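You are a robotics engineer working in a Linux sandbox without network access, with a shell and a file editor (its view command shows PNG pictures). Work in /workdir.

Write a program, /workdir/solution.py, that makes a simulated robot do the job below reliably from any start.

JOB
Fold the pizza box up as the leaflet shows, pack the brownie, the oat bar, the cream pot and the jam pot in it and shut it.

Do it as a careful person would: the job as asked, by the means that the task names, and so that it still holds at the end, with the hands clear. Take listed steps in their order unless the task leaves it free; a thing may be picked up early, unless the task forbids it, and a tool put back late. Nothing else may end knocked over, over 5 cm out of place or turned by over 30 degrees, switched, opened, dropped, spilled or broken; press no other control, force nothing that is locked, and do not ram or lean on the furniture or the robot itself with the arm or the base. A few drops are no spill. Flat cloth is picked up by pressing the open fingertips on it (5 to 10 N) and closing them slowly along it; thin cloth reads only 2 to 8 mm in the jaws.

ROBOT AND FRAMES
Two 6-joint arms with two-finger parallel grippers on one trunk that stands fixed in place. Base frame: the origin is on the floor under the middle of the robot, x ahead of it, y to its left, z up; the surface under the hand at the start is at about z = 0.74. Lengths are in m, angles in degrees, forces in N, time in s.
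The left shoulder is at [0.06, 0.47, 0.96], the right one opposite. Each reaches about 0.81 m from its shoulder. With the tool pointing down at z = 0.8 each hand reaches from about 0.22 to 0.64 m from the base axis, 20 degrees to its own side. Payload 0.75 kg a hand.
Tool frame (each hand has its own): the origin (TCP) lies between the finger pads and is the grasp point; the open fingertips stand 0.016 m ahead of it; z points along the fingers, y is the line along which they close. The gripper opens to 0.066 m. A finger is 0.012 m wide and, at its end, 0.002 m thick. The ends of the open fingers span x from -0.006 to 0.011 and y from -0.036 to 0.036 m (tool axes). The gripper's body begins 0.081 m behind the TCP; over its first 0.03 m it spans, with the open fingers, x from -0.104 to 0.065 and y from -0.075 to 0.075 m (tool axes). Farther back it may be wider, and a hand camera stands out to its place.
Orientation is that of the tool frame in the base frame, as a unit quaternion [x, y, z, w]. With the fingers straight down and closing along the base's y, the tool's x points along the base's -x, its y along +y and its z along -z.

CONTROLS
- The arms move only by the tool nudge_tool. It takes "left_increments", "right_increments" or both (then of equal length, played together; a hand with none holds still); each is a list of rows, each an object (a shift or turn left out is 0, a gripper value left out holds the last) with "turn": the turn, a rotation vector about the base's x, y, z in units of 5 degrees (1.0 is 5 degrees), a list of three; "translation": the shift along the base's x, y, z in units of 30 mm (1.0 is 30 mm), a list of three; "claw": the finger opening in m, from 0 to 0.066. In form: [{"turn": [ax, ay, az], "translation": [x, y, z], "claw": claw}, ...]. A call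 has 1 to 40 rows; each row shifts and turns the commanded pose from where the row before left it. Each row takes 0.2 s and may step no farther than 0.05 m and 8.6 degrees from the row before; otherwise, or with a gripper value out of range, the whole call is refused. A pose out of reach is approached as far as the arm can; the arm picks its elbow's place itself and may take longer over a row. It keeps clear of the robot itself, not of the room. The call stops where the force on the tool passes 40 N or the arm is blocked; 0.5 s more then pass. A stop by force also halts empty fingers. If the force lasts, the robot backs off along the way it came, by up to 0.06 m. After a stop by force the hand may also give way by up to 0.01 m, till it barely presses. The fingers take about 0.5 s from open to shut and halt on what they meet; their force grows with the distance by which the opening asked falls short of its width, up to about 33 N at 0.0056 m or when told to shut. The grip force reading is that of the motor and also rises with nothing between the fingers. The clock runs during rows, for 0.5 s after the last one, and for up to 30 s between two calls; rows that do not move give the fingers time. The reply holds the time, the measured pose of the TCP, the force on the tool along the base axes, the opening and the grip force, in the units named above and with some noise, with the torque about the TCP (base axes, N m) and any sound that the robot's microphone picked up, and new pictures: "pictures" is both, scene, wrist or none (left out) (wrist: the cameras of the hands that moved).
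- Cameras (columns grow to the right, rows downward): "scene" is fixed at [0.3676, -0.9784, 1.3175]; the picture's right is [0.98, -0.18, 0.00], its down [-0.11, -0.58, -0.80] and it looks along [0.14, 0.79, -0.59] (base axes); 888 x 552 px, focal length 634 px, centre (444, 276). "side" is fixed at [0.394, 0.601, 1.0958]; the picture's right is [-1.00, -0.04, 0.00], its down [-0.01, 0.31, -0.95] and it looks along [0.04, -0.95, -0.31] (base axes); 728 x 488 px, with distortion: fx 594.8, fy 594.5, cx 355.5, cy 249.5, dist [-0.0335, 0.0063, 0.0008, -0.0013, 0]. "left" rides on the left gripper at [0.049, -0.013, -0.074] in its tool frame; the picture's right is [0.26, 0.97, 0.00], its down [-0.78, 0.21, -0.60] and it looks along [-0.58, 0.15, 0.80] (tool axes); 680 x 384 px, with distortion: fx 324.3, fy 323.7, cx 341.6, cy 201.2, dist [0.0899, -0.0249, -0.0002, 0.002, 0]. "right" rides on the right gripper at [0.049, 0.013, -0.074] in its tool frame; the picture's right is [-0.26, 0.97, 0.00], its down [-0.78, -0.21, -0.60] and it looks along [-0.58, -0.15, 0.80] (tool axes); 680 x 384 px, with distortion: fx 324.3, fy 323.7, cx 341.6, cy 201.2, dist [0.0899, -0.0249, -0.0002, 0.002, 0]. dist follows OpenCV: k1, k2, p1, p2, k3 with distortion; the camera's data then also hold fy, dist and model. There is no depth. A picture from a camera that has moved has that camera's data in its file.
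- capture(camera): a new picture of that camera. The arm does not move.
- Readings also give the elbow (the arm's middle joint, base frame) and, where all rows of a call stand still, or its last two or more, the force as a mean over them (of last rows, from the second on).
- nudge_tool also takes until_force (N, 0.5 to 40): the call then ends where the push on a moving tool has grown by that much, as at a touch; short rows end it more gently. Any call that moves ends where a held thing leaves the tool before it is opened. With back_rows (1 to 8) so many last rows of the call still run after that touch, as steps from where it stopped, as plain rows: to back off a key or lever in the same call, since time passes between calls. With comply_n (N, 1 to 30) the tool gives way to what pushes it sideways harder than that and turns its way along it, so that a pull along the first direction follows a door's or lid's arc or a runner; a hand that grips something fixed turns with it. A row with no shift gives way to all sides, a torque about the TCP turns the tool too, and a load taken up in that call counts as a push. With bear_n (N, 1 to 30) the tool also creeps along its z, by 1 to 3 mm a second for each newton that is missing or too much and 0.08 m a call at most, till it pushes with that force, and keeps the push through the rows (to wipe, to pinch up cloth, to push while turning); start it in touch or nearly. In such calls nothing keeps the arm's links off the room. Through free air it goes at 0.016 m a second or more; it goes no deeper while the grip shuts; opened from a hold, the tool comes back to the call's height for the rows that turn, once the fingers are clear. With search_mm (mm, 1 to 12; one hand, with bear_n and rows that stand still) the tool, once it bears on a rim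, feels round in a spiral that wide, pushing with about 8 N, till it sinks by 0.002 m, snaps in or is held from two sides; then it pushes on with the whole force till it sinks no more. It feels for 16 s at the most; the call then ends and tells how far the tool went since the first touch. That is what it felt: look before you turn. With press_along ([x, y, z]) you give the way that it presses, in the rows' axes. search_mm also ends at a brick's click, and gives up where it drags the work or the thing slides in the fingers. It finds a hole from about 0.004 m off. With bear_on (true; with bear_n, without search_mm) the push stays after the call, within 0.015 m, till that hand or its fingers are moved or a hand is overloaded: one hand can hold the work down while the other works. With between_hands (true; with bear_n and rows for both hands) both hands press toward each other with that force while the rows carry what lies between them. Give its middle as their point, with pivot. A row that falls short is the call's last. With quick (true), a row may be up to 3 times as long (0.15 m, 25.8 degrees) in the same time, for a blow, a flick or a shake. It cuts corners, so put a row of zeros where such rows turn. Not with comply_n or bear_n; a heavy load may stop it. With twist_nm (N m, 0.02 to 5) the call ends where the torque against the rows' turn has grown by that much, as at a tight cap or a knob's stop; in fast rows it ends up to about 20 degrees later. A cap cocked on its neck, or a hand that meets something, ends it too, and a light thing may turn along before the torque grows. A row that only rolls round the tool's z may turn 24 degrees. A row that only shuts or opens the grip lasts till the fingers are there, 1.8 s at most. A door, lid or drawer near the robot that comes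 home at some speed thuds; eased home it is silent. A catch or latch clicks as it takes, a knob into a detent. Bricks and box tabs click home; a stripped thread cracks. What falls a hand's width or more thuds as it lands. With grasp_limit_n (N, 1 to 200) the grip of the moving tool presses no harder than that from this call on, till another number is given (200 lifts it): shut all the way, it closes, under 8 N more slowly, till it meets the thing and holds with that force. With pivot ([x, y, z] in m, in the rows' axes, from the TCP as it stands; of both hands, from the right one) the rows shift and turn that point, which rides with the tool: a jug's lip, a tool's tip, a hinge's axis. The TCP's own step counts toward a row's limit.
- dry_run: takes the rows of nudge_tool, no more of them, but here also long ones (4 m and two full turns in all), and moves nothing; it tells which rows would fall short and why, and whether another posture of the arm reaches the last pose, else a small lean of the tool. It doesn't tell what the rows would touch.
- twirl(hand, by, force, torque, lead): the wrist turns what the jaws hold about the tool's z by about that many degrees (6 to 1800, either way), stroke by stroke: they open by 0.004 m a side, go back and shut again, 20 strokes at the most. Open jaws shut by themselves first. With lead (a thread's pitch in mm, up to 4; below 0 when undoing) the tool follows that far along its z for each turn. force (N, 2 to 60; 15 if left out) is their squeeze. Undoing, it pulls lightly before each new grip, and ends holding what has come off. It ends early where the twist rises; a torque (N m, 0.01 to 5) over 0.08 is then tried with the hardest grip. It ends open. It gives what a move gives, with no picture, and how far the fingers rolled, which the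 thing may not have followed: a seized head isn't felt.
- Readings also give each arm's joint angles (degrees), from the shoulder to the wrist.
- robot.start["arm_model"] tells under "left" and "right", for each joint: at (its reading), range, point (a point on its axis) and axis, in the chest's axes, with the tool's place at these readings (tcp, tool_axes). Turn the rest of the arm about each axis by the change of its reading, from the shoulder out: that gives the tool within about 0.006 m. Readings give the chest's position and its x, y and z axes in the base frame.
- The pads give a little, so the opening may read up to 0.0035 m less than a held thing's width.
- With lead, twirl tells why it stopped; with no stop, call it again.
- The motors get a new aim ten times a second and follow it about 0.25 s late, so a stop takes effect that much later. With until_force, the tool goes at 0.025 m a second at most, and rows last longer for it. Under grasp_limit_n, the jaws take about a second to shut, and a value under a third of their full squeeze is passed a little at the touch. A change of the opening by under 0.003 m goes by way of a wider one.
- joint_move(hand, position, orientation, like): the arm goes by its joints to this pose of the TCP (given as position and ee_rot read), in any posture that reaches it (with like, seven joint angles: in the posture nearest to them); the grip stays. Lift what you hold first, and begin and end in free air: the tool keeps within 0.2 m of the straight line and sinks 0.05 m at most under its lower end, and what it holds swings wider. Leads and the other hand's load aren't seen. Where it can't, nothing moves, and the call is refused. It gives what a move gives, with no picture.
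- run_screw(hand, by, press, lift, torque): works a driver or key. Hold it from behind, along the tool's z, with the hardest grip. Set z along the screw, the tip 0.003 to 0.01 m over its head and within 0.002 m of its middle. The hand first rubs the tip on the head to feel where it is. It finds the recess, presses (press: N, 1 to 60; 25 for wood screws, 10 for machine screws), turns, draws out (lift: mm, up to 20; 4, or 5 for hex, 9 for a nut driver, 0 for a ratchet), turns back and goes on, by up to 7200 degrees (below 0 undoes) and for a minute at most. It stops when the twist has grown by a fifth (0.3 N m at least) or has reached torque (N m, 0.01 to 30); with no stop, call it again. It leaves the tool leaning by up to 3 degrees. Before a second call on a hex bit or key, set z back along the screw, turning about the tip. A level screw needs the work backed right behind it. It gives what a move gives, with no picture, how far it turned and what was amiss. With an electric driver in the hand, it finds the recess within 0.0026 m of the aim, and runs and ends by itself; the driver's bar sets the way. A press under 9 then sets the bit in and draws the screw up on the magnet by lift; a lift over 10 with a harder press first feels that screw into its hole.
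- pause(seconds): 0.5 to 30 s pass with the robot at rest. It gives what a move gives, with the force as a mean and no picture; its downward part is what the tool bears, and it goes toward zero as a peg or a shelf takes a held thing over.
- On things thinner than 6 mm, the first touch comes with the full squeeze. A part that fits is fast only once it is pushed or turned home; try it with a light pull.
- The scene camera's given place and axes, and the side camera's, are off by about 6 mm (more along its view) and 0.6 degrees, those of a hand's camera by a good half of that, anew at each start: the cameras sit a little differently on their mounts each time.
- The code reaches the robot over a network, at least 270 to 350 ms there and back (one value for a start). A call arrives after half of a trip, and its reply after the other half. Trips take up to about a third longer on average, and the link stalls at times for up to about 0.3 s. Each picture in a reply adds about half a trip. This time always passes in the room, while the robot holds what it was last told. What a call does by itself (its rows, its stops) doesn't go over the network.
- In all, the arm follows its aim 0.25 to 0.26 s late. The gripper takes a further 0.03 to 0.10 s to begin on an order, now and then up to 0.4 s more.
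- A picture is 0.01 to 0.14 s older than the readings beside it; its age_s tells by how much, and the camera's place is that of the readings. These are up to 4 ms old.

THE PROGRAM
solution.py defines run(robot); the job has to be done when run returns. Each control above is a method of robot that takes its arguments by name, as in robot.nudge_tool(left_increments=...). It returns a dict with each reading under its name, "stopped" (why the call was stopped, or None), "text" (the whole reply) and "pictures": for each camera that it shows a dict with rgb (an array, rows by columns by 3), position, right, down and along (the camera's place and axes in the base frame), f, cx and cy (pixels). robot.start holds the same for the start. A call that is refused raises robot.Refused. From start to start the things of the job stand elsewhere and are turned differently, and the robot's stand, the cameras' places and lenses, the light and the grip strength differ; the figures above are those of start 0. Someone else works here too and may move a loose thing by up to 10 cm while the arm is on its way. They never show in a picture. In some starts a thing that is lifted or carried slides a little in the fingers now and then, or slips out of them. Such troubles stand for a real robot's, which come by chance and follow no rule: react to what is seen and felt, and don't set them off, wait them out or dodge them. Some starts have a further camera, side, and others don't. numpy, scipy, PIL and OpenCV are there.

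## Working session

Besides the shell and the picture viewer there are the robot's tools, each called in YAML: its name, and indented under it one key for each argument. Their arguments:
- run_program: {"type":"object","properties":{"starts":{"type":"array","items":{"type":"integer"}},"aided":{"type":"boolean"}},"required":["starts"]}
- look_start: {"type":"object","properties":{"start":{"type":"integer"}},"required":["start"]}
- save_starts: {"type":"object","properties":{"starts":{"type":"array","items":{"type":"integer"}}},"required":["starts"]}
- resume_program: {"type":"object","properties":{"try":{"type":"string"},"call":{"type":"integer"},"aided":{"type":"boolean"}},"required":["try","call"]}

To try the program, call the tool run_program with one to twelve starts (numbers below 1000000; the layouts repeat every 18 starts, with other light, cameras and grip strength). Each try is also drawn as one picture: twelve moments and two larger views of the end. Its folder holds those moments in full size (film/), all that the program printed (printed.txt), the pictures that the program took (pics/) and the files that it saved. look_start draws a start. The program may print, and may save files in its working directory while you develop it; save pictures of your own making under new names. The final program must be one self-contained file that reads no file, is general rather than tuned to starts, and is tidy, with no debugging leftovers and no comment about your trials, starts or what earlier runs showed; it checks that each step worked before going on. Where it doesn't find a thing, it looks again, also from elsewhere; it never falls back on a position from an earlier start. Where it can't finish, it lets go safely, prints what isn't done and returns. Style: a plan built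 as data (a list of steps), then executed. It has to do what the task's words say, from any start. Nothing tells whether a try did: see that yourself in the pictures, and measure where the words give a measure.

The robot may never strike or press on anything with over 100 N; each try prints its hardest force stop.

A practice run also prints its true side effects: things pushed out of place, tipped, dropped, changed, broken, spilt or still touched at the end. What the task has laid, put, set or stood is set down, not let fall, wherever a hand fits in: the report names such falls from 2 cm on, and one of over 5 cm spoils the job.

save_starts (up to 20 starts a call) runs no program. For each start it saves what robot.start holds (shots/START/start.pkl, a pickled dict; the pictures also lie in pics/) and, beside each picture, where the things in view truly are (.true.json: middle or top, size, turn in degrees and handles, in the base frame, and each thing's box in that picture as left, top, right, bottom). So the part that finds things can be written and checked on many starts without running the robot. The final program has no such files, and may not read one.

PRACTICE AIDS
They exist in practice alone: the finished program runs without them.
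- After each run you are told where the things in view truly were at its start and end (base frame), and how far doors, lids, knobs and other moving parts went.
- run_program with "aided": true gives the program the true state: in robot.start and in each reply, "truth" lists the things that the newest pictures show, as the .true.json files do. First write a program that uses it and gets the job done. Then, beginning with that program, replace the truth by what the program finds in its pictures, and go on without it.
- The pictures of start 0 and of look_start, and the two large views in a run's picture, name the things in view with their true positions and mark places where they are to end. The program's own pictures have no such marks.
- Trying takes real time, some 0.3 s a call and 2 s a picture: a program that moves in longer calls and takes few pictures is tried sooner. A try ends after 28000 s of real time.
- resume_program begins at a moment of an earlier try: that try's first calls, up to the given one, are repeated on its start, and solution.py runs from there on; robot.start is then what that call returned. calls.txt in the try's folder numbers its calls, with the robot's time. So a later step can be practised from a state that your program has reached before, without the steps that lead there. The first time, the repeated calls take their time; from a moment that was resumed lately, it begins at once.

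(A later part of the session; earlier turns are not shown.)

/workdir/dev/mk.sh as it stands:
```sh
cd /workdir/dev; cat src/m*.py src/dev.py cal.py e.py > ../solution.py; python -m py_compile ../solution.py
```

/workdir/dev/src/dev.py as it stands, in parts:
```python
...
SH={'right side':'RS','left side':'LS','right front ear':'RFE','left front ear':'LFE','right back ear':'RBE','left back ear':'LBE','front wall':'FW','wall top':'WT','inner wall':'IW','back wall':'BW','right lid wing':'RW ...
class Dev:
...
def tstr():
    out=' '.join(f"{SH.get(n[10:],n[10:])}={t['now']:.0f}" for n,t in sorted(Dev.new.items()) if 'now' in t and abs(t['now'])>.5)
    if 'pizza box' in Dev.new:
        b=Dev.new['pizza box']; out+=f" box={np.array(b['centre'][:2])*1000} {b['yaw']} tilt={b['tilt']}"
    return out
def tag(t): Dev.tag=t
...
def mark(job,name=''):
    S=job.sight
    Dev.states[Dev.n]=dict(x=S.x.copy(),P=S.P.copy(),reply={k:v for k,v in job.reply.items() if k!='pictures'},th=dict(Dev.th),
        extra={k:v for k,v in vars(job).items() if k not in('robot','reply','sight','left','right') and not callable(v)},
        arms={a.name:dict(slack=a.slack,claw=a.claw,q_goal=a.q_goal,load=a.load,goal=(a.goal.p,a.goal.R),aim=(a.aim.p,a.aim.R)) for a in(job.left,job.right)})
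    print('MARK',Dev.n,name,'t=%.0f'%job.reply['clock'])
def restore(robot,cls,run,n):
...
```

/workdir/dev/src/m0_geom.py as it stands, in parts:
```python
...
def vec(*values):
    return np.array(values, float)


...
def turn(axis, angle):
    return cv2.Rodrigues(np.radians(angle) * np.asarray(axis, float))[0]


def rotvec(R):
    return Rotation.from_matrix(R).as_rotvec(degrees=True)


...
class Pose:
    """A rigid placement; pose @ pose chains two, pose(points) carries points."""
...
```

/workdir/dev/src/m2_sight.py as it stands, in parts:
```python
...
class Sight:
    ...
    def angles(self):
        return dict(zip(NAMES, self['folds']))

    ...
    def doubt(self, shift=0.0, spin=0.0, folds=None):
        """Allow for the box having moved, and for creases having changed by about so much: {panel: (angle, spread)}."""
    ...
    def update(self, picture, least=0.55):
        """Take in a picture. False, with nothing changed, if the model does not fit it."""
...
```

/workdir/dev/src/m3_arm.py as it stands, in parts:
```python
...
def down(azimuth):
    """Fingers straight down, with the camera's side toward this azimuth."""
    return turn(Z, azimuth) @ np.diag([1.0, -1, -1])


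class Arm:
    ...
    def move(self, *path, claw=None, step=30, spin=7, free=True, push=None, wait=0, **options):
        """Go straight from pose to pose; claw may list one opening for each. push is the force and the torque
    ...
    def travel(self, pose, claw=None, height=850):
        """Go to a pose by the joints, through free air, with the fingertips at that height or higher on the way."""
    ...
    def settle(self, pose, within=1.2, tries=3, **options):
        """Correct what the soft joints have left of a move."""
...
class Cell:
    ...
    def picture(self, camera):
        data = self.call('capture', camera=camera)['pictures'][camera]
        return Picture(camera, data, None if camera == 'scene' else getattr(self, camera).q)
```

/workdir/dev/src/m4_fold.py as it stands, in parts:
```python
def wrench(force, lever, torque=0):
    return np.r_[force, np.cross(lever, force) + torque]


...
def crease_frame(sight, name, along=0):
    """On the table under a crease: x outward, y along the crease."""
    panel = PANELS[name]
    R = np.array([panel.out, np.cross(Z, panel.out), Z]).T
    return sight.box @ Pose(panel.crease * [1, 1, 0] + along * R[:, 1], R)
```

```bash
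cd /workdir/dev; cat src/m3_arm.py src/m4_fold.py src/dev.py cal.py e.py; cat tv.py v.py
```

```text
FRICTION = vec(0.15, 0.75, 0.4, 0.1, 0.15, 0.15)
STIFFNESS = vec(2.2, 4.4, 4, 1.35, 2.5, 0.18)


def down(azimuth):
    """Fingers straight down, with the camera's side toward this azimuth."""
    return turn(Z, azimuth) @ np.diag([1.0, -1, -1])


class Arm:
    """Moves one hand's fingertips to true poses in the base frame, allowing for the joints' errors, friction and give."""

    def __init__(self, job, name):
        self.job, self.name, self.chain = job, name, job.sight.chains[name]
        self.slack = np.zeros(6)
        self.claw = 1000 * self.reading('gripper_width')
        self.anchor()

    def reading(self, name):
        return np.array(self.job.reply[f'{self.name}_{name}'])

    @property
    def q(self):
        tool = Pose(1000 * self.reading('position'), Rotation.from_quat(self.reading('ee_rot')).as_matrix())
        return self.chain.inverse(tool @ Pose(TIP), self.reading('joint angles')[Chain.JOINTS])[0]

    @property
    def pose(self):
        return self.job.sight.hand(self.name, self.q)

    @property
    def width(self):
        return 1000 * float(self.reading('gripper_width'))

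    def anchor(self):
        """Reckon the next move from where the hand has come to rest."""
        self.q_goal, self.goal, self.load = self.q, self.pose, np.zeros(6)
        self.aim = self.chain.forward(self.q_goal + FRICTION * self.slack)[0]

    def solve(self, pose, q=None):
        """The joint readings at which the fingertips have this pose, and how far they miss it."""
        sight, miss = self.job.sight, 0
        if q is None:
            way = pose.p - 200 * pose.R[:, 2] - self.chain.points[0]
            q = vec(np.degrees(np.arctan2(way[1], way[0])), 25, 80, 0, 70, 0)
            q[5] = rotvec(self.chain.forward(q)[0].R.T @ pose.R)[2]
        for _ in range(2):
            bend = sight.bend(self.name, q)
            q, miss = self.chain.inverse(pose + -sight[self.name + ' foot'], q + bend)
            q = q - bend
        return q, miss

    def rows_to(self, q, claw):
        """The rows that take the command on to these joint readings."""
        self.slack = np.clip(self.slack + (q - self.q_goal) / 0.12, -1, 1)
        pose, axes, points = self.chain.forward(q)
        give = (np.cross(axes, pose.p - points) @ self.load[:3] + axes @ self.load[3:]) / 1000 / STIFFNESS
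        aim = self.chain.forward(q + FRICTION * self.slack + give)[0]
        shift, spin = aim(-TIP) - self.aim(-TIP), rotvec(aim.R @ self.aim.R.T)
        count = int(max(np.linalg.norm(shift) / 49, np.linalg.norm(spin) / 8.5)) + 1
        self.q_goal, self.aim = q, aim
        row = {'translation': (shift / count / 30).tolist(), 'turn': (spin / count / 5).tolist(), 'claw': float(np.clip(claw, 0, OPEN)) / 1000}
        return [row] * count

    def send(self, rows, free, **options):
        for first in range(0, len(rows), 40):
            reply = self.job.call('nudge_tool', **{self.name + '_increments': rows[first:first + 40]}, **options)
            if reply['stopped']:
                self.slack = np.zeros(6)
                break
        if free or reply['stopped']:
            self.anchor()
        return reply

    def move(self, *path, claw=None, step=30, spin=7, free=True, push=None, wait=0, **options):
        """Go straight from pose to pose; claw may list one opening for each. push is the force and the torque
        (N mm, about the fingertips) to put on what the fingers touch; in touch it lasts till another is given."""
        rows, stops, start = [], [], self.load
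        end = push if push is not None else np.zeros(6) if free else start
        for pose, self.claw in zip(path, np.broadcast_to(self.claw if claw is None else claw, len(path))):
            count = int(max(np.linalg.norm(pose.p - self.goal.p) / step, np.linalg.norm(rotvec(pose.R @ self.goal.R.T)) / spin)) + 1
            stops += [(self.goal.toward(pose, i / count), self.claw) for i in range(1, count + 1)]
            self.goal = pose
        stops += stops[-1:] * wait
        for i, (pose, opening) in enumerate(stops, 1):
            q, miss = self.solve(pose, self.q_goal)
            if miss > 6:
                raise Trouble(f'the {self.name} hand cannot reach {pose.p.round()}')
            self.load = start + (end - start) * min(1, i / min(3, len(stops)))
            rows += self.rows_to(q, opening)
        return self.send(rows, free, **options)

    def travel(self, pose, claw=None, height=850):
        """Go to a pose by the joints, through free air, with the fingertips at that height or higher on the way."""
        self.claw = self.claw if claw is None else claw
        q, miss = self.solve(pose)
        if miss > 2:
            raise Trouble(f'the {self.name} hand cannot reach {pose.p.round()}')
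        stops = [self.solve(self.goal + max(0, height - self.goal.p[2]) * Z, self.q_goal)[0], self.solve(pose + max(0, height - pose.p[2]) * Z, q)[0], q]
        rows, self.goal, self.load = [], pose, np.zeros(6)
        for stop in stops:
            start = self.q_goal
            count = int(np.max(np.abs(stop - start) / [5, 5, 5, 7, 7, 7.5]) + 0.9)
            for i in range(1, count + 1):
                rows += self.rows_to(start + (stop - start) * i / count, self.claw)
        return self.send(rows or self.rows_to(q, self.claw), True)

    def settle(self, pose, within=1.2, tries=3, **options):
        """Correct what the soft joints have left of a move."""
        for _ in range(tries):
            now = self.pose
            if np.linalg.norm(now.p - pose.p) < within and np.linalg.norm(rotvec(now.R @ pose.R.T)) < 0.6 * within:
                break
            self.move(pose, wait=1, **options)


class Cell:
    """The robot, its arms and what it has seen."""

    def __init__(self, robot):
        self.robot, self.reply = robot, robot.start
        chest = Pose(1000 * np.array(self.reply['chest position']), np.array(self.reply['chest axes']).T)
        self.sight = Sight({hand: Chain(self.reply['arm_model'][hand], chest) for hand in ('right', 'left')})
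        self.right, self.left = Arm(self, 'right'), Arm(self, 'left')

    def call(self, control, **arguments):
        reply = getattr(self.robot, control)(**arguments)
        self.reply = {**self.reply, **reply}
        return reply

    def picture(self, camera):
        data = self.call('capture', camera=camera)['pictures'][camera]
        return Picture(camera, data, None if camera == 'scene' else getattr(self, camera).q)


def wrench(force, lever, torque=0):
    return np.r_[force, np.cross(lever, force) + torque]


def in_steps(openings):
    """These openings, ending at the last one, with no change of under 3 mm."""
    steps = [openings[-1]]
    for opening in openings[-2::-1]:
        steps.append(opening if opening - steps[-1] > 3.2 else steps[-1])
    return steps[::-1]


class Bite:
    """A flap's fold with one hand. The inner fingertip pins the card inside the crease, the outer finger takes the
    flap's edge, and the hand rolls and shuts so that neither slides. In the section, u runs outward from the crease."""

    def __init__(self, frame, length, inside, start, side):
        self.frame, self.length, self.side = frame, length, side
        self.pin = vec(-inside, CARD)
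        chord = self.edge(start) - self.pin
        rest = np.radians(-np.degrees(np.arcsin(CARD / (chord[0] + 2))))
        self.depth = chord @ [-np.sin(rest), np.cos(rest)]

    def edge(self, angle):
        c, s = np.cos(np.radians(angle)), np.sin(np.radians(angle))
        return vec(self.length * c + CARD / 2 * s, CARD / 2 + self.length * s - CARD / 2 * c)

    def grip(self, angle):
        """The hand's inward lean and its opening with the flap at this angle."""
        chord = self.edge(angle) - self.pin
        slant = np.arcsin(min(1, self.depth / np.linalg.norm(chord)))
        return np.degrees(np.arctan2(chord[1], chord[0]) - slant), np.linalg.norm(chord) * np.cos(slant) - 0.087 * self.depth

    def pose(self, lean, opening):
        R = turn(-Y, lean)
        return self.frame @ Pose(vec(self.pin[0], 0, self.pin[1]) + R[:, 0] * opening / 2, R @ down(90 * self.side))

    def push(self, pose, press, inward, moment):
        return wrench(self.frame.R @ vec(-inward, 0, -press), self.frame([self.pin[0], 0, self.pin[1]]) - pose.p, -moment * self.frame.R[:, 1])


def crease_frame(sight, name, along=0):
    """On the table under a crease: x outward, y along the crease."""
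    panel = PANELS[name]
    R = np.array([panel.out, np.cross(Z, panel.out), Z]).T
    return sight.box @ Pose(panel.crease * [1, 1, 0] + along * R[:, 1], R)


import pickle, time, os
np.set_printoptions(precision=1, suppress=True, linewidth=220)
SH={'right side':'RS','left side':'LS','right front ear':'RFE','left front ear':'LFE','right back ear':'RBE','left back ear':'LBE','front wall':'FW','wall top':'WT','inner wall':'IW','back wall':'BW','right lid wing':'RW','left lid wing':'LW','lid flap':'LF'}
class Dev:
    log=[]; n=0; states={}; th={}; job=None; tag=''; loud=True
def _call(self, control, **kw):
    rep=Dev.call0(self,control,**kw); Dev.n+=1; Dev.job=self
    Dev.log.append((Dev.tag,dict(rep),(control,kw,(self.sight.x.copy(),self.sight.P.astype(np.float64).copy()) if rep.get('pictures') else None),Dev.n))
    Dev.new={t['name']:t for t in rep.get('truth',[])} if rep.get('pictures') else {}; Dev.th.update(Dev.new)
    return rep
Dev.call0=Cell.call; Cell.call=_call
def _send(self,rows,free,**kw):
    goal=self.goal; rep=Dev.send0(self,rows,free,**kw)
    if Dev.loud:
        B=self.job.sight.box; now=self.pose
        extra=' | '.join(l for l in rep['text'].split('\n') if not l.startswith(('left','right','clock','chest','stopped','stops so','picture','truth')))[:150]
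        print(Dev.n,Dev.tag,self.name[0],f"p={B.inv()(now.p)} d={(now.p-goal.p)@B.R} dr={rotvec(now.R@goal.R.T)@B.R} F={(self.reading('wrist_force')@B.R).round()} T={(self.reading('torque')@B.R*10).round()} w={self.width:.1f} g={self.reading('finger_force')}",(rep['stopped'] or '')[:90],extra,tstr() if rep.get('pictures') else '')
    return rep
Dev.send0=Arm.send; Arm.send=_send
def tstr():
    out=' '.join(f"{SH.get(n[10:],n[10:])}={t['now']:.0f}" for n,t in sorted(Dev.new.items()) if 'now' in t and abs(t['now'])>.5)
    if 'pizza box' in Dev.new:
        b=Dev.new['pizza box']; out+=f" box={np.array(b['centre'][:2])*1000} {b['yaw']} tilt={b['tilt']}"
    return out
def tag(t): Dev.tag=t
def snap(job,cam='scene'):
    pic=job.picture(cam); print(Dev.n,Dev.tag,cam,tstr()); return pic
def mark(job,name=''):
    S=job.sight
    Dev.states[Dev.n]=dict(x=S.x.copy(),P=S.P.copy(),reply={k:v for k,v in job.reply.items() if k!='pictures'},th=dict(Dev.th),
        extra={k:v for k,v in vars(job).items() if k not in('robot','reply','sight','left','right') and not callable(v)},
        arms={a.name:dict(slack=a.slack,claw=a.claw,q_goal=a.q_goal,load=a.load,goal=(a.goal.p,a.goal.R),aim=(a.aim.p,a.aim.R)) for a in(job.left,job.right)})
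    print('MARK',Dev.n,name,'t=%.0f'%job.reply['clock'])
def restore(robot,cls,run,n):
    import glob
    d=[f for f in sorted(glob.glob(f'/workdir/runs/{run}*/states.pkl'))][0]; Dev.states=pickle.load(open(d,'rb')); st=Dev.states[n]; Dev.states={k:v for k,v in Dev.states.items() if k<=n}
    class R:
        start={**st['reply'],**robot.start}
        def __getattr__(s,k): return getattr(robot,k)
    job=cls(R()); job.sight.x,job.sight.P=st['x'],st['P']; Dev.n=n; Dev.th=st['th']; vars(job).update(st['extra'])
    for a in(job.left,job.right):
        v=dict(st['arms'][a.name]); v['goal']=Pose(*v['goal']); v['aim']=Pose(*v['aim']); vars(a).update(v)
    return job
def run(robot):
    try: main(robot)
    finally:
        Dev.log.append(('start',dict(robot.start),None,-1))
        pickle.dump(Dev.log,open('log.pkl','wb')); pickle.dump(Dev.states,open('states.pkl','wb'))


def calibrate(job):
    S=job.sight; arm=job.right
    print('scene',S.find_box(Picture('scene',job.reply['pictures']['scene']),170,48),S['box'])
    print('wrist',S.update(Picture('right',job.reply['pictures']['right'],arm.q)),S.match)
    job.left.travel(Pose([300,330,1000],down(180)))
    for tgt,az,lean,dist in[((0,40),0,(0,0),280),((0,-110),70,(0,20),200),((0,200),-70,(20,0),210),((0,130),20,(0,-35),200)]:
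        R=S.box.R@turn([*lean,0],1)@down(az); look=R@vec(-.58,-.15,.8)
        arm.travel(Pose(S.box([*tgt,0])-look*dist-R@vec(46,13,-90),R))
        pic=job.picture('right'); print(S.see_fingers(pic),S.update(pic),S.match,S['box'],S['right joints'],S['right'])
def look(job,folds={}):
    S=job.sight; S.doubt(4,1.5,folds); pic=job.picture('right'); ok=S.update(pic); t=tstr()
    pic=job.picture('scene'); ok2=S.update(pic)
    print('  see',ok,ok2,S['box'],{SH.get(k,k):round(S.angles[k],1) for k in folds},'|',tstr())
def bite(job,name,start,end,L=43.3,inside=17,side=1,G=18,N=18,P=5,chunks=2,along=0):
    S=job.sight; arm=job.right; b=Bite(crease_frame(S,name,along),L,inside,start,side); lean,w=b.grip(start)
    w0=min(66,w+5); P0=b.pose(lean,w0); tag(f'{SH[name]}{start:.0f}>{end}'); Dev.loud=False
    if np.linalg.norm(arm.goal.p-P0.p)>90 or np.linalg.norm(rotvec(arm.goal.R@P0.R.T))>60: arm.travel(P0+60*Z,claw=w0)
    else: arm.move(P0+60*Z,claw=w0)
    arm.move(P0+14*Z,step=15); arm.settle(P0+8*Z,tries=2); Dev.loud=True
    bear=dict(free=False,bear_n=N,press_along=[0,0,-1],grasp_limit_n=G)
    arm.move(P0,step=4,free=False)
    arm.move(P0,wait=3,push=b.push(P0,N+3,0,0),**bear)
    P1=b.pose(lean,w); arm.move(P1,claw=w-8,wait=4,push=b.push(P1,N+3,P,0),**bear)
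    angles=np.linspace(start,end,max(6,int((end-start)/4))+1)[1:]; grips=[b.grip(a) for a in angles]
    claws=in_steps([min(w-8,g[1]-(8 if a<60 else 2.5)) for a,g in zip(angles,grips)])
    for part in np.array_split(np.arange(len(angles)),chunks):
        path=[b.pose(*grips[i]) for i in part]; print('   want',angles[part[-1]].round(),np.array(grips[part[-1]]))
        arm.move(*path,claw=[max(0,claws[i]) for i in part],push=b.push(path[-1],N+3,P,300),pictures='both',**bear)
    lean,w=grips[-1]; w2=min(66,w+30); Dev.loud=False
    back=[b.grip(a) for a in np.linspace(end,max(start,end-35),5)[1:]]
    arm.move(*[b.pose(*g) for g in back],claw=min(66,back[-1][1]+6),push=b.push(arm.goal,8,0,0),free=False,grasp_limit_n=200)
    arm.move(arm.goal+-arm.goal.R[:,2]*45,Pose(P0.p+70*Z,P0.R),claw=[arm.claw,66]); Dev.loud=True
    look(job,{name:(max(start,end-28),14)}); mark(job)
    return Dev.th['pizza box '+name]['now']
def main(robot):
    job=Cell(robot); calibrate(job); mark(job,'cal')
    a=bite(job,'left side',0,24,side=-1)
    a=bite(job,'left side',a,65,side=-1)
    a=bite(job,'left side',a,95,side=-1,chunks=1)
    a=bite(job,'left side',a,120,side=-1,chunks=1)
import pickle,json,glob,time,sys
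for f in ('m0_geom','m1_card','m2_sight'): exec(open(f'/workdir/dev/src/{f}.py').read())
np.set_printoptions(precision=2, suppress=True, linewidth=200)
def chains(st):
    chest=Pose(1000*np.array(st['chest position']),np.array(st['chest axes']).T)
    return {h:Chain(st['arm_model'][h],chest) for h in('right','left')}
def joints(ch,rep,h):
    pose=Pose(1000*np.array(rep[h+'_position']),Rotation.from_quat(rep[h+'_ee_rot']).as_matrix())@Pose(TIP)
    return ch[h].inverse(pose,np.array(rep[h+'_joint angles'])[Chain.JOINTS])[0]
def picture(ch,rep,cam): return Picture(cam,rep['pictures'][cam],joints(ch,rep,cam) if cam in ch else None)
def draw(S,pic,name,k=1):
    im=(255*(pic.rgb[:,:,::-1]/255.)**.8).astype(np.uint8); im[pic.clear==0]//=2
    im=cv2.resize(im,None,fx=k,fy=k,interpolation=cv2.INTER_CUBIC)
    n,p,px,nr=S.outline(pic)
    if len(n):
      off,f,lit=pic.edges(px,nr,2.5)
      for u,o,ff in zip(px,off,f): cv2.circle(im,tuple(((u+.5)*k*8-4).astype(int)),10,(0,200,0) if ff and abs(o)<1.5 else (0,0,255),-1,cv2.LINE_AA,3)
    cv2.imwrite(name,im)
def truth(s):
    th={}
    for f in glob.glob(f'/workdir/shots/{s}/pics/*.true.json'):
        for t in json.load(open(f))['things']: th[t['name']]=t
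    return th
# usage: v.py run cols width  n:cam[:x0,y0,x1,y1] ...
import sys,glob
from util import *
run=sorted(glob.glob(f'/workdir/runs/{int(sys.argv[1]):03d}_*'))[0]; cols,w=int(sys.argv[2]),int(sys.argv[3])
log=pickle.load(open(run+'/log.pkl','rb')); ims=[]
ent={e[3] if len(e)>3 else i+1:e for i,e in enumerate(log)}
for a in sys.argv[4:]:
    t=a.split(':'); cam={'r':'right','l':'left','s':'scene','d':'side'}[t[1]]
    ns=[int(t[0])] if '-' not in t[0] else range(int(t[0].split('-')[0]),int(t[0].split('-')[1])+1)
    for n in ns:
        if n not in ent or cam not in ent[n][1].get('pictures',{}): continue
        im=ent[n][1]['pictures'][cam]['rgb'][:,:,::-1]
        if len(t)>2: c=list(map(int,t[2].split(','))); im=im[c[1]:c[3],c[0]:c[2]]
        im=(255*(im/255.)**.8).astype(np.uint8)
        im=cv2.resize(im,(w,int(im.shape[0]*w/im.shape[1])),interpolation=cv2.INTER_AREA if w<im.shape[1] else cv2.INTER_CUBIC)
        cv2.putText(im,f'{n} {ent[n][0]}',(4,16),0,.55,(0,0,255),2); ims.append(im)
h=max(i.shape[0] for i in ims); ims=[np.pad(i,((0,h-i.shape[0]),(0,0),(0,0))) for i in ims]
while len(ims)%cols: ims.append(np.zeros_like(ims[0]))
cv2.imwrite('/workdir/dev/a.png',np.vstack([np.hstack(ims[r:r+cols]) for r in range(0,len(ims),cols)]))
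```

View /workdir/start0/pics/000_scene.png

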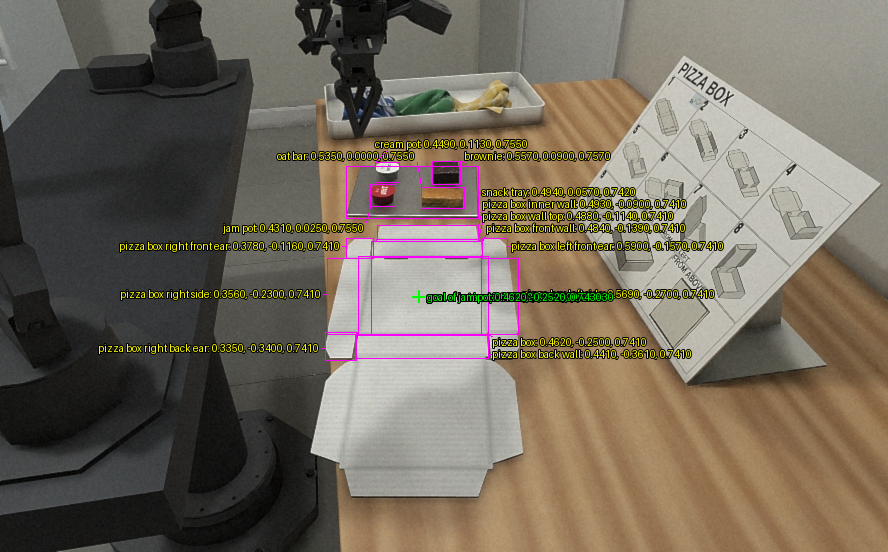

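```bash
cd /workdir; ls . runs start0 start0/*; cat runs/017_start0/printed.txt | cut -c1-260; python3 -c "
import json
d=json.load(open('shots/0/pics/000_scene.true.json'))
for t in d['things']: print(json.dumps(t)[:420])
"
```

```text
.:
__pycache__
dev
pics
runs
shots
solution.py
start0

runs:
002_start0
003_start0
004_start0
005_start0
006_start0
007_start0
008_start0
009_start0
010_start0
011_start0
012_start0
013_start0
014_start0
014_start13
014_start7
015_start0
016_start0
017_start0

start0:
pics

start0/pics:
000_left.json
000_left.png
000_right.json
000_right.png
000_scene.json
000_scene.png
000_side.json
000_side.png
scene True [ 469.3 -251.8  740.1  169.3]
wrist True (np.float64(0.9873417721518988), np.int64(234))
1  l p=[ 275.  -536.6  266.7] d=[0.6 0.2 7. ] dr=[ 0.4 -0.2  0.2] F=[-5.  3.  3.] T=[-1. -2.  0.] w=65.9 g=0.1   
2  r p=[118.6  13.1 132.3] d=[ 2.2  2.1 -1.7] dr=[ 0.6 -0.3  0.4] F=[-6. -6. -1.] T=[ 1. -0.  0.] w=65.9 g=0.0   
True True (np.float64(0.9779735682819384), np.int64(222)) [ 466.7 -246.8  740.2  169.2] [-0.1 -0.3 -0.2  1.5 -0.6 -0.1] [ 0.6 -2.7  3.4 -0.2 -0.  -0.1]
4  r p=[ 64.2 -47.6  53.6] d=[2.7 2.4 1.5] dr=[-0.5 -1.6 -0.1] F=[-1. -0.  3.] T=[ 1. -0. -1.] w=65.9 g=0.1   
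False True (np.float64(0.9902912621359223), np.int64(102)) [ 466.  -249.1  740.4  169.7] [-0.8 -0.8  0.3  1.6 -0.5 -1.3] [ 0.7 -2.8  3.4 -0.2 -0.1 -0.1]
6  r p=[ 8.1 98.7 48. ] d=[-0.4 -1.7  1.2] dr=[ 2.3 -0.9 -0.2] F=[-2. -1.  4.] T=[ 1. -1. -1.] w=65.9 g=0.2   
False True (np.float64(0.944), np.int64(118)) [ 463.6 -250.1  740.6  169.6] [-0.6 -1.4  1.1  1.6 -0.8 -1. ] [ 0.7 -2.4  3.1  0.  -0.1 -0.1]
8  r p=[ 18. 137.  99.] d=[-0.5 -1.   0.6] dr=[-0.2 -2.1 -0.9] F=[-1. -0.  2.] T=[ 1. -1.  0.] w=65.9 g=0.1   
False True (np.float64(0.9761904761904762), np.int64(82)) [ 462.6 -249.5  740.6  169.6] [-0.5 -1.4  1.2  1.7 -0.8 -1. ] [ 0.9 -2.6  3.  -0.1 -0.2 -0.1]
MARK 9 cal t=26
13 LS0>24 r p=[-102.7   -1.3    2.9] d=[-0.5 -1.3  1.5] dr=[-0.2  0.1 -0. ] F=[6. 5. 3.] T=[ 1. -1.  0.] w=65.9 g=0.0   
14 LS0>24 r p=[-103.3   -1.5    1.9] d=[-1.1 -1.5  0.5] dr=[-0.3  0.3 -0.2] F=[11.  8. 26.] T=[-0. -5.  1.] w=65.9 g=0.7   
15 LS0>24 r p=[-98.   -0.6   2.2] d=[ 1.6 -0.6  0.7] dr=[-0.1  0.2 -0.5] F=[-2.  3. 16.] T=[-2. -2. -0.] w=57.7 g=14.2   
   want 12.0 [ 5.9 60. ]
16 LS0>24 r p=[-97.1  -0.5   6.4] d=[ 2.2 -0.5  0.4] dr=[-0.2  0.1 -0.6] F=[-13.  -5.  18.] T=[ 1. -8. -1.] w=57.3 g=15.9   LS=12 box=[ 460. -249.] 169.0 tilt=0
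   want 24.0 [14.5 59. ]
17 LS0>24 r p=[-95.7  -0.4  10.6] d=[ 2.4 -0.4  0.2] dr=[-0.6  0.2 -0.4] F=[-11.  -5.  21.] T=[ 1. -8. -1.] w=56.2 g=13.7   LS=24 box=[ 460. -249.] 169.0 tilt=0
  see True True [ 458.2 -248.8  740.6  169.3] {'LS': np.float64(6.4)} | LS=6 box=[ 458. -249.] 169.0 tilt=0
MARK 21  t=47
26 LS6>65 r p=[-102.9   -1.8    3.2] d=[-1.2 -1.8  1.8] dr=[-0.2  0.2 -0.1] F=[2. 1. 2.] T=[ 2. -1.  0.] w=65.9 g=0.1   
27 LS6>65 r p=[-103.1   -1.5    1.4] d=[-1.3 -1.5 -0. ] dr=[-0.4  0.3  0.1] F=[ 0.  0. 33.] T=[ 1. -4. -0.] w=65.9 g=0.0   
28 LS6>65 r p=[-96.5   0.2   1.8] d=[2.8 0.2 0.3] dr=[-0.1 -0.1 -0.2] F=[-15.  -7.  17.] T=[ 2. -5.  0.] w=54.8 g=10.7   
   want 36.0 [18.3 57. ]
29 LS6>65 r p=[-93.6   0.4  11.4] d=[ 3.   0.4 -0.6] dr=[-0.4 -0.2  0.1] F=[-11.  -4.  20.] T=[ 1. -7. -1.] w=50.3 g=5.7   LS=33 box=[ 452. -249.] 169.0 tilt=0
   want 65.0 [40.1 51.5]
30 LS6>65 r p=[-86.   -0.1  19.8] d=[ 3.2 -0.1  0.2] dr=[-0.3 -0.3  0.4] F=[-5. -2. 23.] T=[-1. -3.  0.] w=47.4 g=0.0   LS=17 box=[ 450. -249.] 169.0 tilt=0
  see True True [ 445.3 -250.1  740.6  169.5] {'LS': np.float64(17.1)} | FW=1 LS=17 box=[ 445. -250.] 169.0 tilt=0
MARK 34  t=67
39 LS17>95 r p=[-99.7   0.3   3. ] d=[0.9 0.3 1.5] dr=[ 0.2 -0.2 -0.4] F=[8. 6. 2.] T=[ 1. -1.  0.] w=64.0 g=0.1   
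40 LS17>95 r p=[-101.8   -0.4    1.2] d=[-1.3 -0.4 -0.3] dr=[-0.1  0.2 -0.9] F=[ 3.  1. 34.] T=[ 4.  2. -1.] w=63.3 g=0.0   
41 LS17>95 r p=[-96.4   1.1   1.9] d=[1.7 1.1 0.3] dr=[-0.1 -0.1 -0.9] F=[-11.  -3.  18.] T=[ 0. -4. -0.] w=52.2 g=9.7   
   want 95.0 [54.2 41.4]
42 LS17>95 r p=[-79.1  -0.   19.9] d=[ 2.5 -0.   0.1] dr=[-0.2 -0.4  0.8] F=[-5. -2. 25.] T=[-0. -1.  0.] w=35.9 g=0.1   FW=1 LS=20 RBE=1 box=[ 438. -251.] 169.0 tilt=0
  see True True [ 433.  -252.1  740.6  169.7] {'LS': np.float64(22.6)} | LS=20 box=[ 433. -252.] 169.0 tilt=0
MARK 46  t=87
50 LS20>120 r p=[-101.3   -0.6    2. ] d=[-1.3 -0.6  0.6] dr=[ 0.1  0.3 -0.1] F=[10.  6.  3.] T=[-0.  1.  0.] w=61.1 g=0.4   
51 LS20>120 r p=[-101.8   -0.7    1.5] d=[-1.8 -0.7  0.1] dr=[-0.   0.2 -0.2] F=[ 6.  4. 32.] T=[ 0. -5.  1.] w=61.1 g=0.4   
52 LS20>120 r p=[-96.5   0.    1.7] d=[1.  0.  0.1] dr=[-0.2  0.1 -0.6] F=[-9. -2. 18.] T=[-1. -2. -1.] w=51.4 g=10.2   
   want 120.0 [71.  32.3]
53 LS20>120 r p=[-76.8  -0.7  26.8] d=[-2.1 -0.7  8.5] dr=[-0.8 -9.3  0.5] F=[1. 2. 5.] T=[-1. -7.  1.] w=29.6 g=0.1 stopped in row 23 (right hand): the force on the tool passed its limit at 52 N (the readin  LS=22 RBE=1 box=[ 427. -251.] 169.0 tilt=0
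  see False True [ 417.7 -251.8  740.6  170. ] {'LS': np.float64(89.4)} | LS=22 box=[ 416. -251.] 170.0 tilt=0
MARK 57  t=108
{"name": "pizza box", "centre": [0.462, -0.25, 0.741], "size": [0.173, 0.183, 0.003], "yaw": 169.0, "tilt": 0, "foot_top_z": [0.74, 0.743], "box": [358, 256, 488, 335]}
{"name": "brownie", "centre": [0.557, 0.09, 0.757], "size": [0.052, 0.052, 0.024], "yaw": -98.0, "tilt": 0, "foot_top_z": [0.745, 0.769], "box": [432, 161, 460, 184]}
{"name": "pizza box inside", "top": [0.462, -0.252, 0.743], "size": [0.146, 0.146], "yaw": 169.0}
{"name": "oat bar", "centre": [0.535, 0.0, 0.755], "size": [0.075, 0.04, 0.02], "yaw": -15.0, "tilt": 0, "foot_top_z": [0.745, 0.765], "box": [421, 187, 464, 208]}
{"name": "cream pot", "centre": [0.449, 0.113, 0.755], "size": [0.045, 0.045, 0.021], "yaw": -102.0, "tilt": 0, "foot_top_z": [0.745, 0.766], "box": [375, 162, 399, 182]}
{"name": "jam pot", "centre": [0.431, 0.025, 0.755], "size": [0.045, 0.045, 0.021], "yaw": -102.0, "tilt": 0, "foot_top_z": [0.745, 0.766], "box": [370, 184, 395, 206]}
{"name": "pizza box right side", "centre": [0.356, -0.23, 0.741], "moves": "turns", "axis": [0.19, 0.98, 0.0], "pivot": [0.377, -0.234, 0.741], "now": 0.0, "shut_open": [90.0, 0.0], "box": [327, 258, 371, 334]}
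{"name": "pizza box right front ear", "centre": [0.378, -0.116, 0.741], "handles": [[0.386, -0.097, 0.741]], "moves": "turns", "axis": [0.98, -0.19, 0.0], "pivot": [0.372, -0.143, 0.741], "now": -0.0, "shut_open": [90.0, 0.0], "box": [346, 238, 373, 258]}
{"name": "pizza box front wall", "centre": [0.484, -0.139, 0.741], "moves": "turns", "axis": [0.98, -0.19, 0.0], "pivot": [0.48, -0.16, 0.741], "now": -0.0, "shut_open": [90.0, 0.0], "box": [371, 241, 482, 257]}
{"name": "pizza box wall top", "centre": [0.488, -0.114, 0.741], "moves": "turns", "axis": [0.98, -0.19, 0.0], "pivot": [0.488, -0.118, 0.741], "now": 0.0, "shut_open": [90.0, 0.0], "box": [376, 239, 478, 241]}
{"name": "pizza box right back ear", "centre": [0.335, -0.34, 0.741], "handles": [[0.336, -0.359, 0.741]], "moves": "turns", "axis": [-0.98, 0.19, 0.0], "pivot": [0.339, -0.316, 0.741], "now": 0.0, "shut_open": [90.0, 0.0], "box": [325, 332, 356, 360]}
{"name": "pizza box back wall", "centre": [0.441, -0.361, 0.741], "moves": "turns", "axis": [-0.98, 0.19, 0.0], "pivot": [0.445, -0.34, 0.741], "now": -0.0, "shut_open": [90.0, 0.0], "box": [355, 334, 488, 358]}
{"name": "pizza box inner wall", "centre": [0.493, -0.09, 0.741], "handles": [[0.495, -0.077, 0.741]], "moves": "turns", "axis": [0.98, -0.19, 0.0], "pivot": [0.489, -0.111, 0.741], "now": 0.0, "shut_open": [90.0, 0.0], "box": [377, 225, 478, 239]}
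{"name": "snack tray", "centre": [0.494, 0.057, 0.742], "size": [0.19, 0.23, 0.005], "yaw": -102.0, "tilt": 0, "foot_top_z": [0.74, 0.745], "box": [346, 166, 478, 218]}
{"name": "pizza box left side", "centre": [0.569, -0.27, 0.741], "moves": "turns", "axis": [-0.19, -0.98, 0.0], "pivot": [0.547, -0.266, 0.741], "now": 0.0, "shut_open": [90.0, 0.0], "box": [481, 258, 518, 334]}
{"name": "pizza box left front ear", "centre": [0.59, -0.157, 0.741], "handles": [[0.585, -0.135, 0.741]], "moves": "turns", "axis": [0.98, -0.19, 0.0], "pivot": [0.586, -0.184, 0.741], "now": -0.0, "shut_open": [90.0, 0.0], "box": [482, 238, 507, 258]}
```

```bash
cd /workdir/dev; cat > e.py <<'EOF'
def look(job,folds={}):
    S=job.sight; S.doubt(4,1.5,folds); pic=job.picture('right'); ok=S.update(pic); t=tstr()
    pic=job.picture('scene'); ok2=S.update(pic)
    print('  see',ok,ok2,S['box'],{SH.get(k,k):round(float(S.angles[k]),1) for k in folds},'|',tstr())
def edge(L,a):
    c,s=np.cos(np.radians(a)),np.sin(np.radians(a)); return vec(L*c+1.5*s,1.5+L*s-1.5*c)
def bite(job,name,start,roll,L=43.3,inside=5,side=1,G=20,N=16,P=0,along=0,close=False):
    S=job.sight; arm=job.right; F=crease_frame(S,name,along)
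    def pose(lean,w):
        R=turn(-Y,lean); return F@Pose(vec(-inside,0,3)+R[:,0]*w/2,R@down(90*side))
    def push(p,n,inw=0,m=0): return wrench(F.R@vec(-inw,0,-n),F([-inside,0,3])-p.p,-m*F.R[:,1])
    e=edge(L,start); w=e[0]+inside-0.087*e[1]; l0=np.degrees((min(3,0.7+e[1]*.2)-3)/w)
    w0=min(66,w+7); P0=pose(l0*w/w0,w0); tag(f'{SH[name]}{start:.0f}+{roll}'); Dev.loud=False
    if np.linalg.norm(arm.goal.p-P0.p)>90 or np.linalg.norm(rotvec(arm.goal.R@P0.R.T))>60: arm.travel(P0+60*Z,claw=w0)
    else: arm.move(P0+60*Z,claw=w0)
    arm.move(P0+14*Z,step=15); arm.settle(P0+8*Z,tries=2); Dev.loud=True
    bear=dict(free=False,bear_n=N,press_along=[0,0,-1],grasp_limit_n=G)
    arm.move(P0,step=4,free=False)
    arm.move(P0,wait=3,push=push(P0,N+3),**bear)
    P1=pose(l0,w); c=max(0,w-12); arm.move(P1,claw=c,wait=4,push=push(P1,N+3,P),**bear); print('   want w',round(w,1))
    if close:
        ws=np.linspace(w,3,int((w-3)/3.3)+1)[1:]
        arm.move(*[pose(0,x) for x in ws],claw=[max(0,x-12) for x in ws],wait=2,push=push(pose(0,3),N+3,P),pictures='both',**{**bear,'grasp_limit_n':200}); w=3; c=0; bear['grasp_limit_n']=200
    for part in np.array_split(np.linspace(l0,roll,int(roll/4)+2)[1:],2):
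        path=[pose(l,w) for l in part]; arm.move(*path,claw=c,push=push(path[-1],N+3,P,300),pictures='both',**bear)
    Dev.loud=False
    arm.move(*[pose(l,w) for l in np.linspace(roll,max(0,roll-24),5)[1:]],push=push(arm.goal,8),free=False)
    w2=min(66,w+14); arm.move(pose(max(0,roll-24),w2-8),claw=w2,wait=2,grasp_limit_n=200,free=False,push=np.zeros(6))
    arm.move(arm.goal+-arm.goal.R[:,2]*45,Pose(P0.p+70*Z,P0.R),claw=[arm.claw,66]); Dev.loud=True
    look(job,{name:((85 if close else start)+roll-24,14)}); mark(job)
    return Dev.th['pizza box '+name]['now']
def main(robot):
    job=restore(robot,Cell,'017',9)
    a=bite(job,'left side',0,40,side=-1)
    a=bite(job,'left side',a,42,side=-1)
    a=bite(job,'left side',a,42,side=-1)
    if a>30: a=bite(job,'left side',a,25,side=-1,close=True)
EOF
sh mk.sh
```

```text
(no output)
```

resume_program:
  try: "017_start0"
  call: 9
  aided: true

```text
start 0: the program ran to its end; ended at 91 s after 40 calls; force stops 0; side effects: none; picture: runs/018_start0/film.png
truly, at the start (base frame, m): pizza box middle [0.462, -0.25, 0.741], turned 169.0 degrees; brownie middle [0.557, 0.09, 0.757], turned -98.0 degrees; pizza box inside top [0.462, -0.252, 0.743], turned 169.0 degrees; oat bar middle [0.535, 0.0, 0.755], turned -15.0 degrees; cream pot middle [0.449, 0.113, 0.755], turned -102.0 degrees; jam pot middle [0.431, 0.025, 0.755], turned -102.0 degrees; pizza box right side middle [0.356, -0.23, 0.741], turned to 0.0 degrees (shut 90.0, open 0.0); pizza box right front ear middle [0.378, -0.116, 0.741], turned to -0.0 degrees (shut 90.0, open 0.0); pizza box front wall middle [0.484, -0.139, 0.741], turned to -0.0 degrees (shut 90.0, open 0.0); pizza box wall top middle [0.488, -0.114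, 0.741], turned to 0.0 degrees (shut 90.0, open 0.0); pizza box right back ear middle [0.335, -0.34, 0.741], turned to 0.0 degrees (shut 90.0, open 0.0); pizza box back wall middle [0.441, -0.361, 0.741], turned to -0.0 degrees (shut 90.0, open 0.0); pizza box inner wall middle [0.493, -0.09, 0.741], turned to 0.0 degrees (shut 90.0, open 0.0); snack tray middle [0.494, 0.057, 0.742], turned -102.0 degrees; pizza box left side middle [0.569, -0.27, 0.741], turned to 0.0 degrees (shut 90.0, open 0.0); pizza box left front ear middle [0.59, -0.157, 0.741], turned to -0.0 degrees (shut 90.0, open 0.0)
truly, at the end (base frame, m): pizza box middle [0.424, -0.25, 0.741], turned 173.0 degrees; brownie middle [0.557, 0.09, 0.757], turned -98.0 degrees; pizza box inside top [0.424, -0.251, 0.743], turned 173.0 degrees; oat bar middle [0.535, 0.0, 0.755], turned -15.0 degrees; cream pot middle [0.449, 0.113, 0.755], turned -102.0 degrees; jam pot middle [0.431, 0.025, 0.755], turned -102.0 degrees; pizza box left side middle [0.532, -0.263, 0.742], turned to 0.2 degrees (shut 90.0, open 0.0); pizza box left front ear middle [0.545, -0.148, 0.742], turned to 0.7 degrees (shut 90.0, open 0.0); pizza box left back ear middle [0.518, -0.374, 0.742], turned to 1.1 degrees (shut 90.0, open 0.0); pizza box front wall middle [0.438, -0.137, 0.742], turned to 0.3 degrees (shut 90.0, open 0.0); pizza box back wall middle [0.411, -0.362, 0.742], turned to 0.0 degrees (shut 90.0, open 0.0); pizza box wall top middle [0.441, -0.113, 0.742], turned to -0.0 degrees (shut 90.0, open 0.0); pizza box inner wall middle [0.444, -0.088, 0.742], turned to -0.0 degrees (shut 90.0, open 0.0); pizza box left lid wing middle [0.496, -0.484, 0.742], turned to 0.0 degrees (shut 90.0, open 0.0); pizza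 box right side middle [0.317, -0.237, 0.742], turned to 0.1 degrees (shut 90.0, open 0.0); pizza box lid middle [0.398, -0.47, 0.742], turned to -0.0 degrees (shut 90.0, open 0.0)
truly, parts that move: pizza box right side turns from 90 (shut) to 0 (open) degrees: 0 at the start, 0 to 0.1 on the way, 0.1 at the end; pizza box right front ear turns from 90 (shut) to 0 (open) degrees: -0 at the start, -0 to 0.2 on the way, 0.2 at the end; pizza box front wall turns from 90 (shut) to 0 (open) degrees: -0 at the start, -0 to 0.5 on the way, 0.3 at the end; pizza box wall top turns from 90 (shut) to 0 (open) degrees: 0 at the start, 0 to 0 on the way, -0 at the end; pizza box right back ear turns from 90 (shut) to 0 (open) degrees: 0 at the start, 0 to 0 on the way, 0 at the end; pizza box back wall turns from 90 (shut) to 0 (open) degrees: -0 at the start, -0 to 0.2 on the way, 0 at the end; pizza box inner wall turns from 90 (shut) to 0 (open) degrees: 0 at the start, 0 to 0 on the way, -0 at the end; pizza box left side turns from 90 (shut) to 0 (open) degrees: 0 at the start, 0 to 1.3 on the way, 0.2 at the end
14 LS0+40 r p=[-111.4   -1.3    4.7] d=[-2.3 -1.3  2.8] dr=[-0.1  0.4  0. ] F=[0. 1. 2.] T=[ 1. -2. -0.] w=55.1 g=0.0   
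15 LS0+40 r p=[-111.7   -1.2    1.9] d=[-2.6 -1.2  0.1] dr=[-0.2  0.5  0. ] F=[ 5.  3. 30.] T=[ 0. -8.  0.] w=55.9 g=2.3   
16 LS0+40 r p=[-106.3   -0.5    2.5] d=[-0.7 -0.5  0.7] dr=[-0.2  0.4 -0. ] F=[-8. -5. 15.] T=[-1. -2. -0.] w=39.6 g=10.4   
   want w 48.3
17 LS0+40 r p=[-103.    -0.3    9.7] d=[ 1.1 -0.3 -1.8] dr=[-0.4 -0.2 -0. ] F=[-6. -5. 17.] T=[ 1. -3. -1.] w=35.5 g=0.0    box=[ 460. -250.] 169.0 tilt=0
18 LS0+40 r p=[-100.1   -0.8   15.5] d=[-0.1 -0.8 -3. ] dr=[-0.4 -0.1  0.4] F=[-6. -6. 14.] T=[-2. -1.  1.] w=34.8 g=0.1    box=[ 460. -250.] 169.0 tilt=0
  see True True [ 449.8 -250.   740.6  171.1] {'LS': 0.5} |  box=[ 450. -250.] 171.0 tilt=0
MARK 23  t=50
27 LS0+42 r p=[-108.9    1.     2.3] d=[0.2 1.  0.4] dr=[-0.2 -0.3 -0. ] F=[6. 2. 6.] T=[ 2. -3.  1.] w=55.9 g=1.3   
28 LS0+42 r p=[-109.8    0.7    2.3] d=[-0.7  0.7  0.4] dr=[-0.5  0.1 -0.2] F=[ 5.  3. 23.] T=[-0. -4.  1.] w=55.5 g=0.1   
29 LS0+42 r p=[-106.6    1.3    2.6] d=[-1.   1.3  0.7] dr=[-0.4  0.5 -0.3] F=[-9. -5. 16.] T=[ 1. -5. -0.] w=40.0 g=12.9   
   want w 48.3
30 LS0+42 r p=[-103.4    1.4    9.9] d=[ 0.5  1.4 -2. ] dr=[-0.7  0.2 -0. ] F=[-6. -4. 16.] T=[ 1. -2. -1.] w=35.2 g=0.1   LBE=1 box=[ 448. -250.] 171.0 tilt=0
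31 LS0+42 r p=[-100.2    0.3   15.8] d=[-0.8  0.3 -3.3] dr=[-0.8  0.2  0.2] F=[-5. -4. 17.] T=[-1. -1.  1.] w=34.0 g=0.0   LBE=1 box=[ 448. -250.] 171.0 tilt=0
  see True True [ 436.7 -250.   740.6  172.4] {'LS': 0.9} | LBE=1 box=[ 437. -250.] 172.0 tilt=0
MARK 36  t=70
40 LS0+42 r p=[-110.     0.     3.2] d=[-0.9  0.   1.3] dr=[-0.1  0.2 -0.1] F=[7. 4. 3.] T=[ 1. -2.  1.] w=55.5 g=0.0   
41 LS0+42 r p=[-111.2   -0.1    1.8] d=[-2.1 -0.1 -0.1] dr=[-0.4  0.2 -0.1] F=[ 3.  3. 31.] T=[ 1. -9.  0.] w=56.6 g=3.6   
42 LS0+42 r p=[-106.5    0.1    2.4] d=[-0.8  0.1  0.5] dr=[-0.4  0.3 -0.1] F=[-3. -1. 13.] T=[-1. -0.  0.] w=40.0 g=13.2   
   want w 48.3
43 LS0+42 r p=[-101.9    0.8    9.7] d=[ 2.   0.8 -2.3] dr=[-0.2 -0.2 -0.4] F=[-3. -3. 18.] T=[ 1. -4. -2.] w=36.3 g=0.0   LBE=1 LFE=1 box=[ 433. -250.] 172.0 tilt=0
44 LS0+42 r p=[-98.3  -0.5  16. ] d=[ 1.1 -0.5 -3.1] dr=[-0.3 -0.   0.4] F=[-2. -2. 18.] T=[-1. -2.  0.] w=35.2 g=0.1   LBE=1 LFE=1 box=[ 433. -250.] 172.0 tilt=0
  see True True [ 424.1 -249.7  740.6  173.6] {'LS': 1.7} | LBE=1 LFE=1 box=[ 424. -250.] 173.0 tilt=0
MARK 49  t=90
```

```bash
cd /workdir/dev; cat > e.py <<'EOF'
def look(job,folds={}):
    S=job.sight; S.doubt(4,1.5,folds); pic=job.picture('right'); ok=S.update(pic); t=tstr()
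    pic=job.picture('scene'); ok2=S.update(pic)
    print('  see',ok,ok2,S['box'],{SH.get(k,k):round(float(S.angles[k]),1) for k in folds},'|',tstr())
def edge(L,a):
    c,s=np.cos(np.radians(a)),np.sin(np.radians(a)); return vec(L*c+1.5*s,1.5+L*s-1.5*c)
def bite(job,name,start,rolls,L=43.3,inside=17,side=1,G=14,N=22,P=6,along=0):
    S=job.sight; arm=job.right; F=crease_frame(S,name,along)
    def pose(lean,w):
        R=turn(-Y,lean); return F@Pose(vec(-inside,0,3)+R[:,0]*w/2,R@down(90*side))
    def push(p,n,inw=0,m=0): return wrench(F.R@vec(-inw,0,-n),F([-inside,0,3])-p.p,-m*F.R[:,1])
    e=edge(L,start); w=e[0]+inside-0.087*e[1]; l0=np.degrees((min(2,0.5+e[1]*.15)-3)/w)
    depth=(e-[-inside,3])@[-np.sin(np.radians(l0)),np.cos(np.radians(l0))]
    A=np.arange(start,130,.5); C=np.array([edge(L,a)-[-inside,3] for a in A]); sl=np.arcsin(np.minimum(1,depth/np.linalg.norm(C,axis=1)))
    LEAN=np.degrees(np.arctan2(C[:,1],C[:,0])-sl); W=np.linalg.norm(C,axis=1)*np.cos(sl)-.087*depth
    wid=lambda l: np.interp(l,LEAN,W)-2
    w0=min(66,w+6); P0=pose(l0*w/w0,w0); tag(f'{SH[name]}{start:.0f}'); Dev.loud=False
    if np.linalg.norm(arm.goal.p-P0.p)>90 or np.linalg.norm(rotvec(arm.goal.R@P0.R.T))>60: arm.travel(P0+60*Z,claw=w0)
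    else: arm.move(P0+60*Z,claw=w0)
    arm.move(P0+14*Z,step=15); arm.settle(P0+8*Z,tries=2)
    bear=dict(free=False,bear_n=N,press_along=[0,0,-1])
    arm.move(P0,step=4,free=False); Dev.loud=True
    arm.move(P0,wait=3,push=push(P0,N),**bear)
    P1=pose(l0,w-2); c=max(0,w-22); arm.move(P1,claw=c,wait=4,push=push(P1,N,P),grasp_limit_n=G,**bear); print('   want w',round(w,1))
    last=l0
    for roll in rolls:
        path=[pose(l,wid(l)) for l in np.linspace(last,roll,int((roll-last)/3)+2)[1:]]; g=G+0.45*N*np.sin(np.radians(roll))*1.2
        print('   want',np.interp(roll,LEAN,A).round(),wid(roll).round(1),round(g))
        arm.move(*path,claw=c,push=push(path[-1],N,P,300),pictures='wrist',grasp_limit_n=g,**bear); last=roll
    Dev.loud=False; l=max(0,last-14); w2=min(66,wid(l)+8)
    arm.move(pose(l,arm.width),push=np.zeros(6),free=False,grasp_limit_n=3,spin=4)
    arm.move(pose(l,w2-6)+4*Z,claw=w2,wait=1,grasp_limit_n=200)
    arm.move(arm.goal+-arm.goal.R[:,2]*45,Pose(P0.p+70*Z,P0.R),claw=[arm.claw,66]); Dev.loud=True
    look(job,{name:(np.interp(last,LEAN,A)-22,14)}); mark(job)
    return Dev.th['pizza box '+name]['now']
def main(robot):
    job=restore(robot,Cell,'017',9)
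    a=bite(job,'left side',0,[10,20,30],side=-1)
    a=bite(job,'left side',a,[14,27,40],side=-1)
    a=bite(job,'right side',0,[10,20,30],side=1,G=17,N=25,P=8)
    a=bite(job,'right side',a,[14,27,40],side=1,G=17,N=25,P=8)
EOF
sh mk.sh
```

```text
(no output)
```

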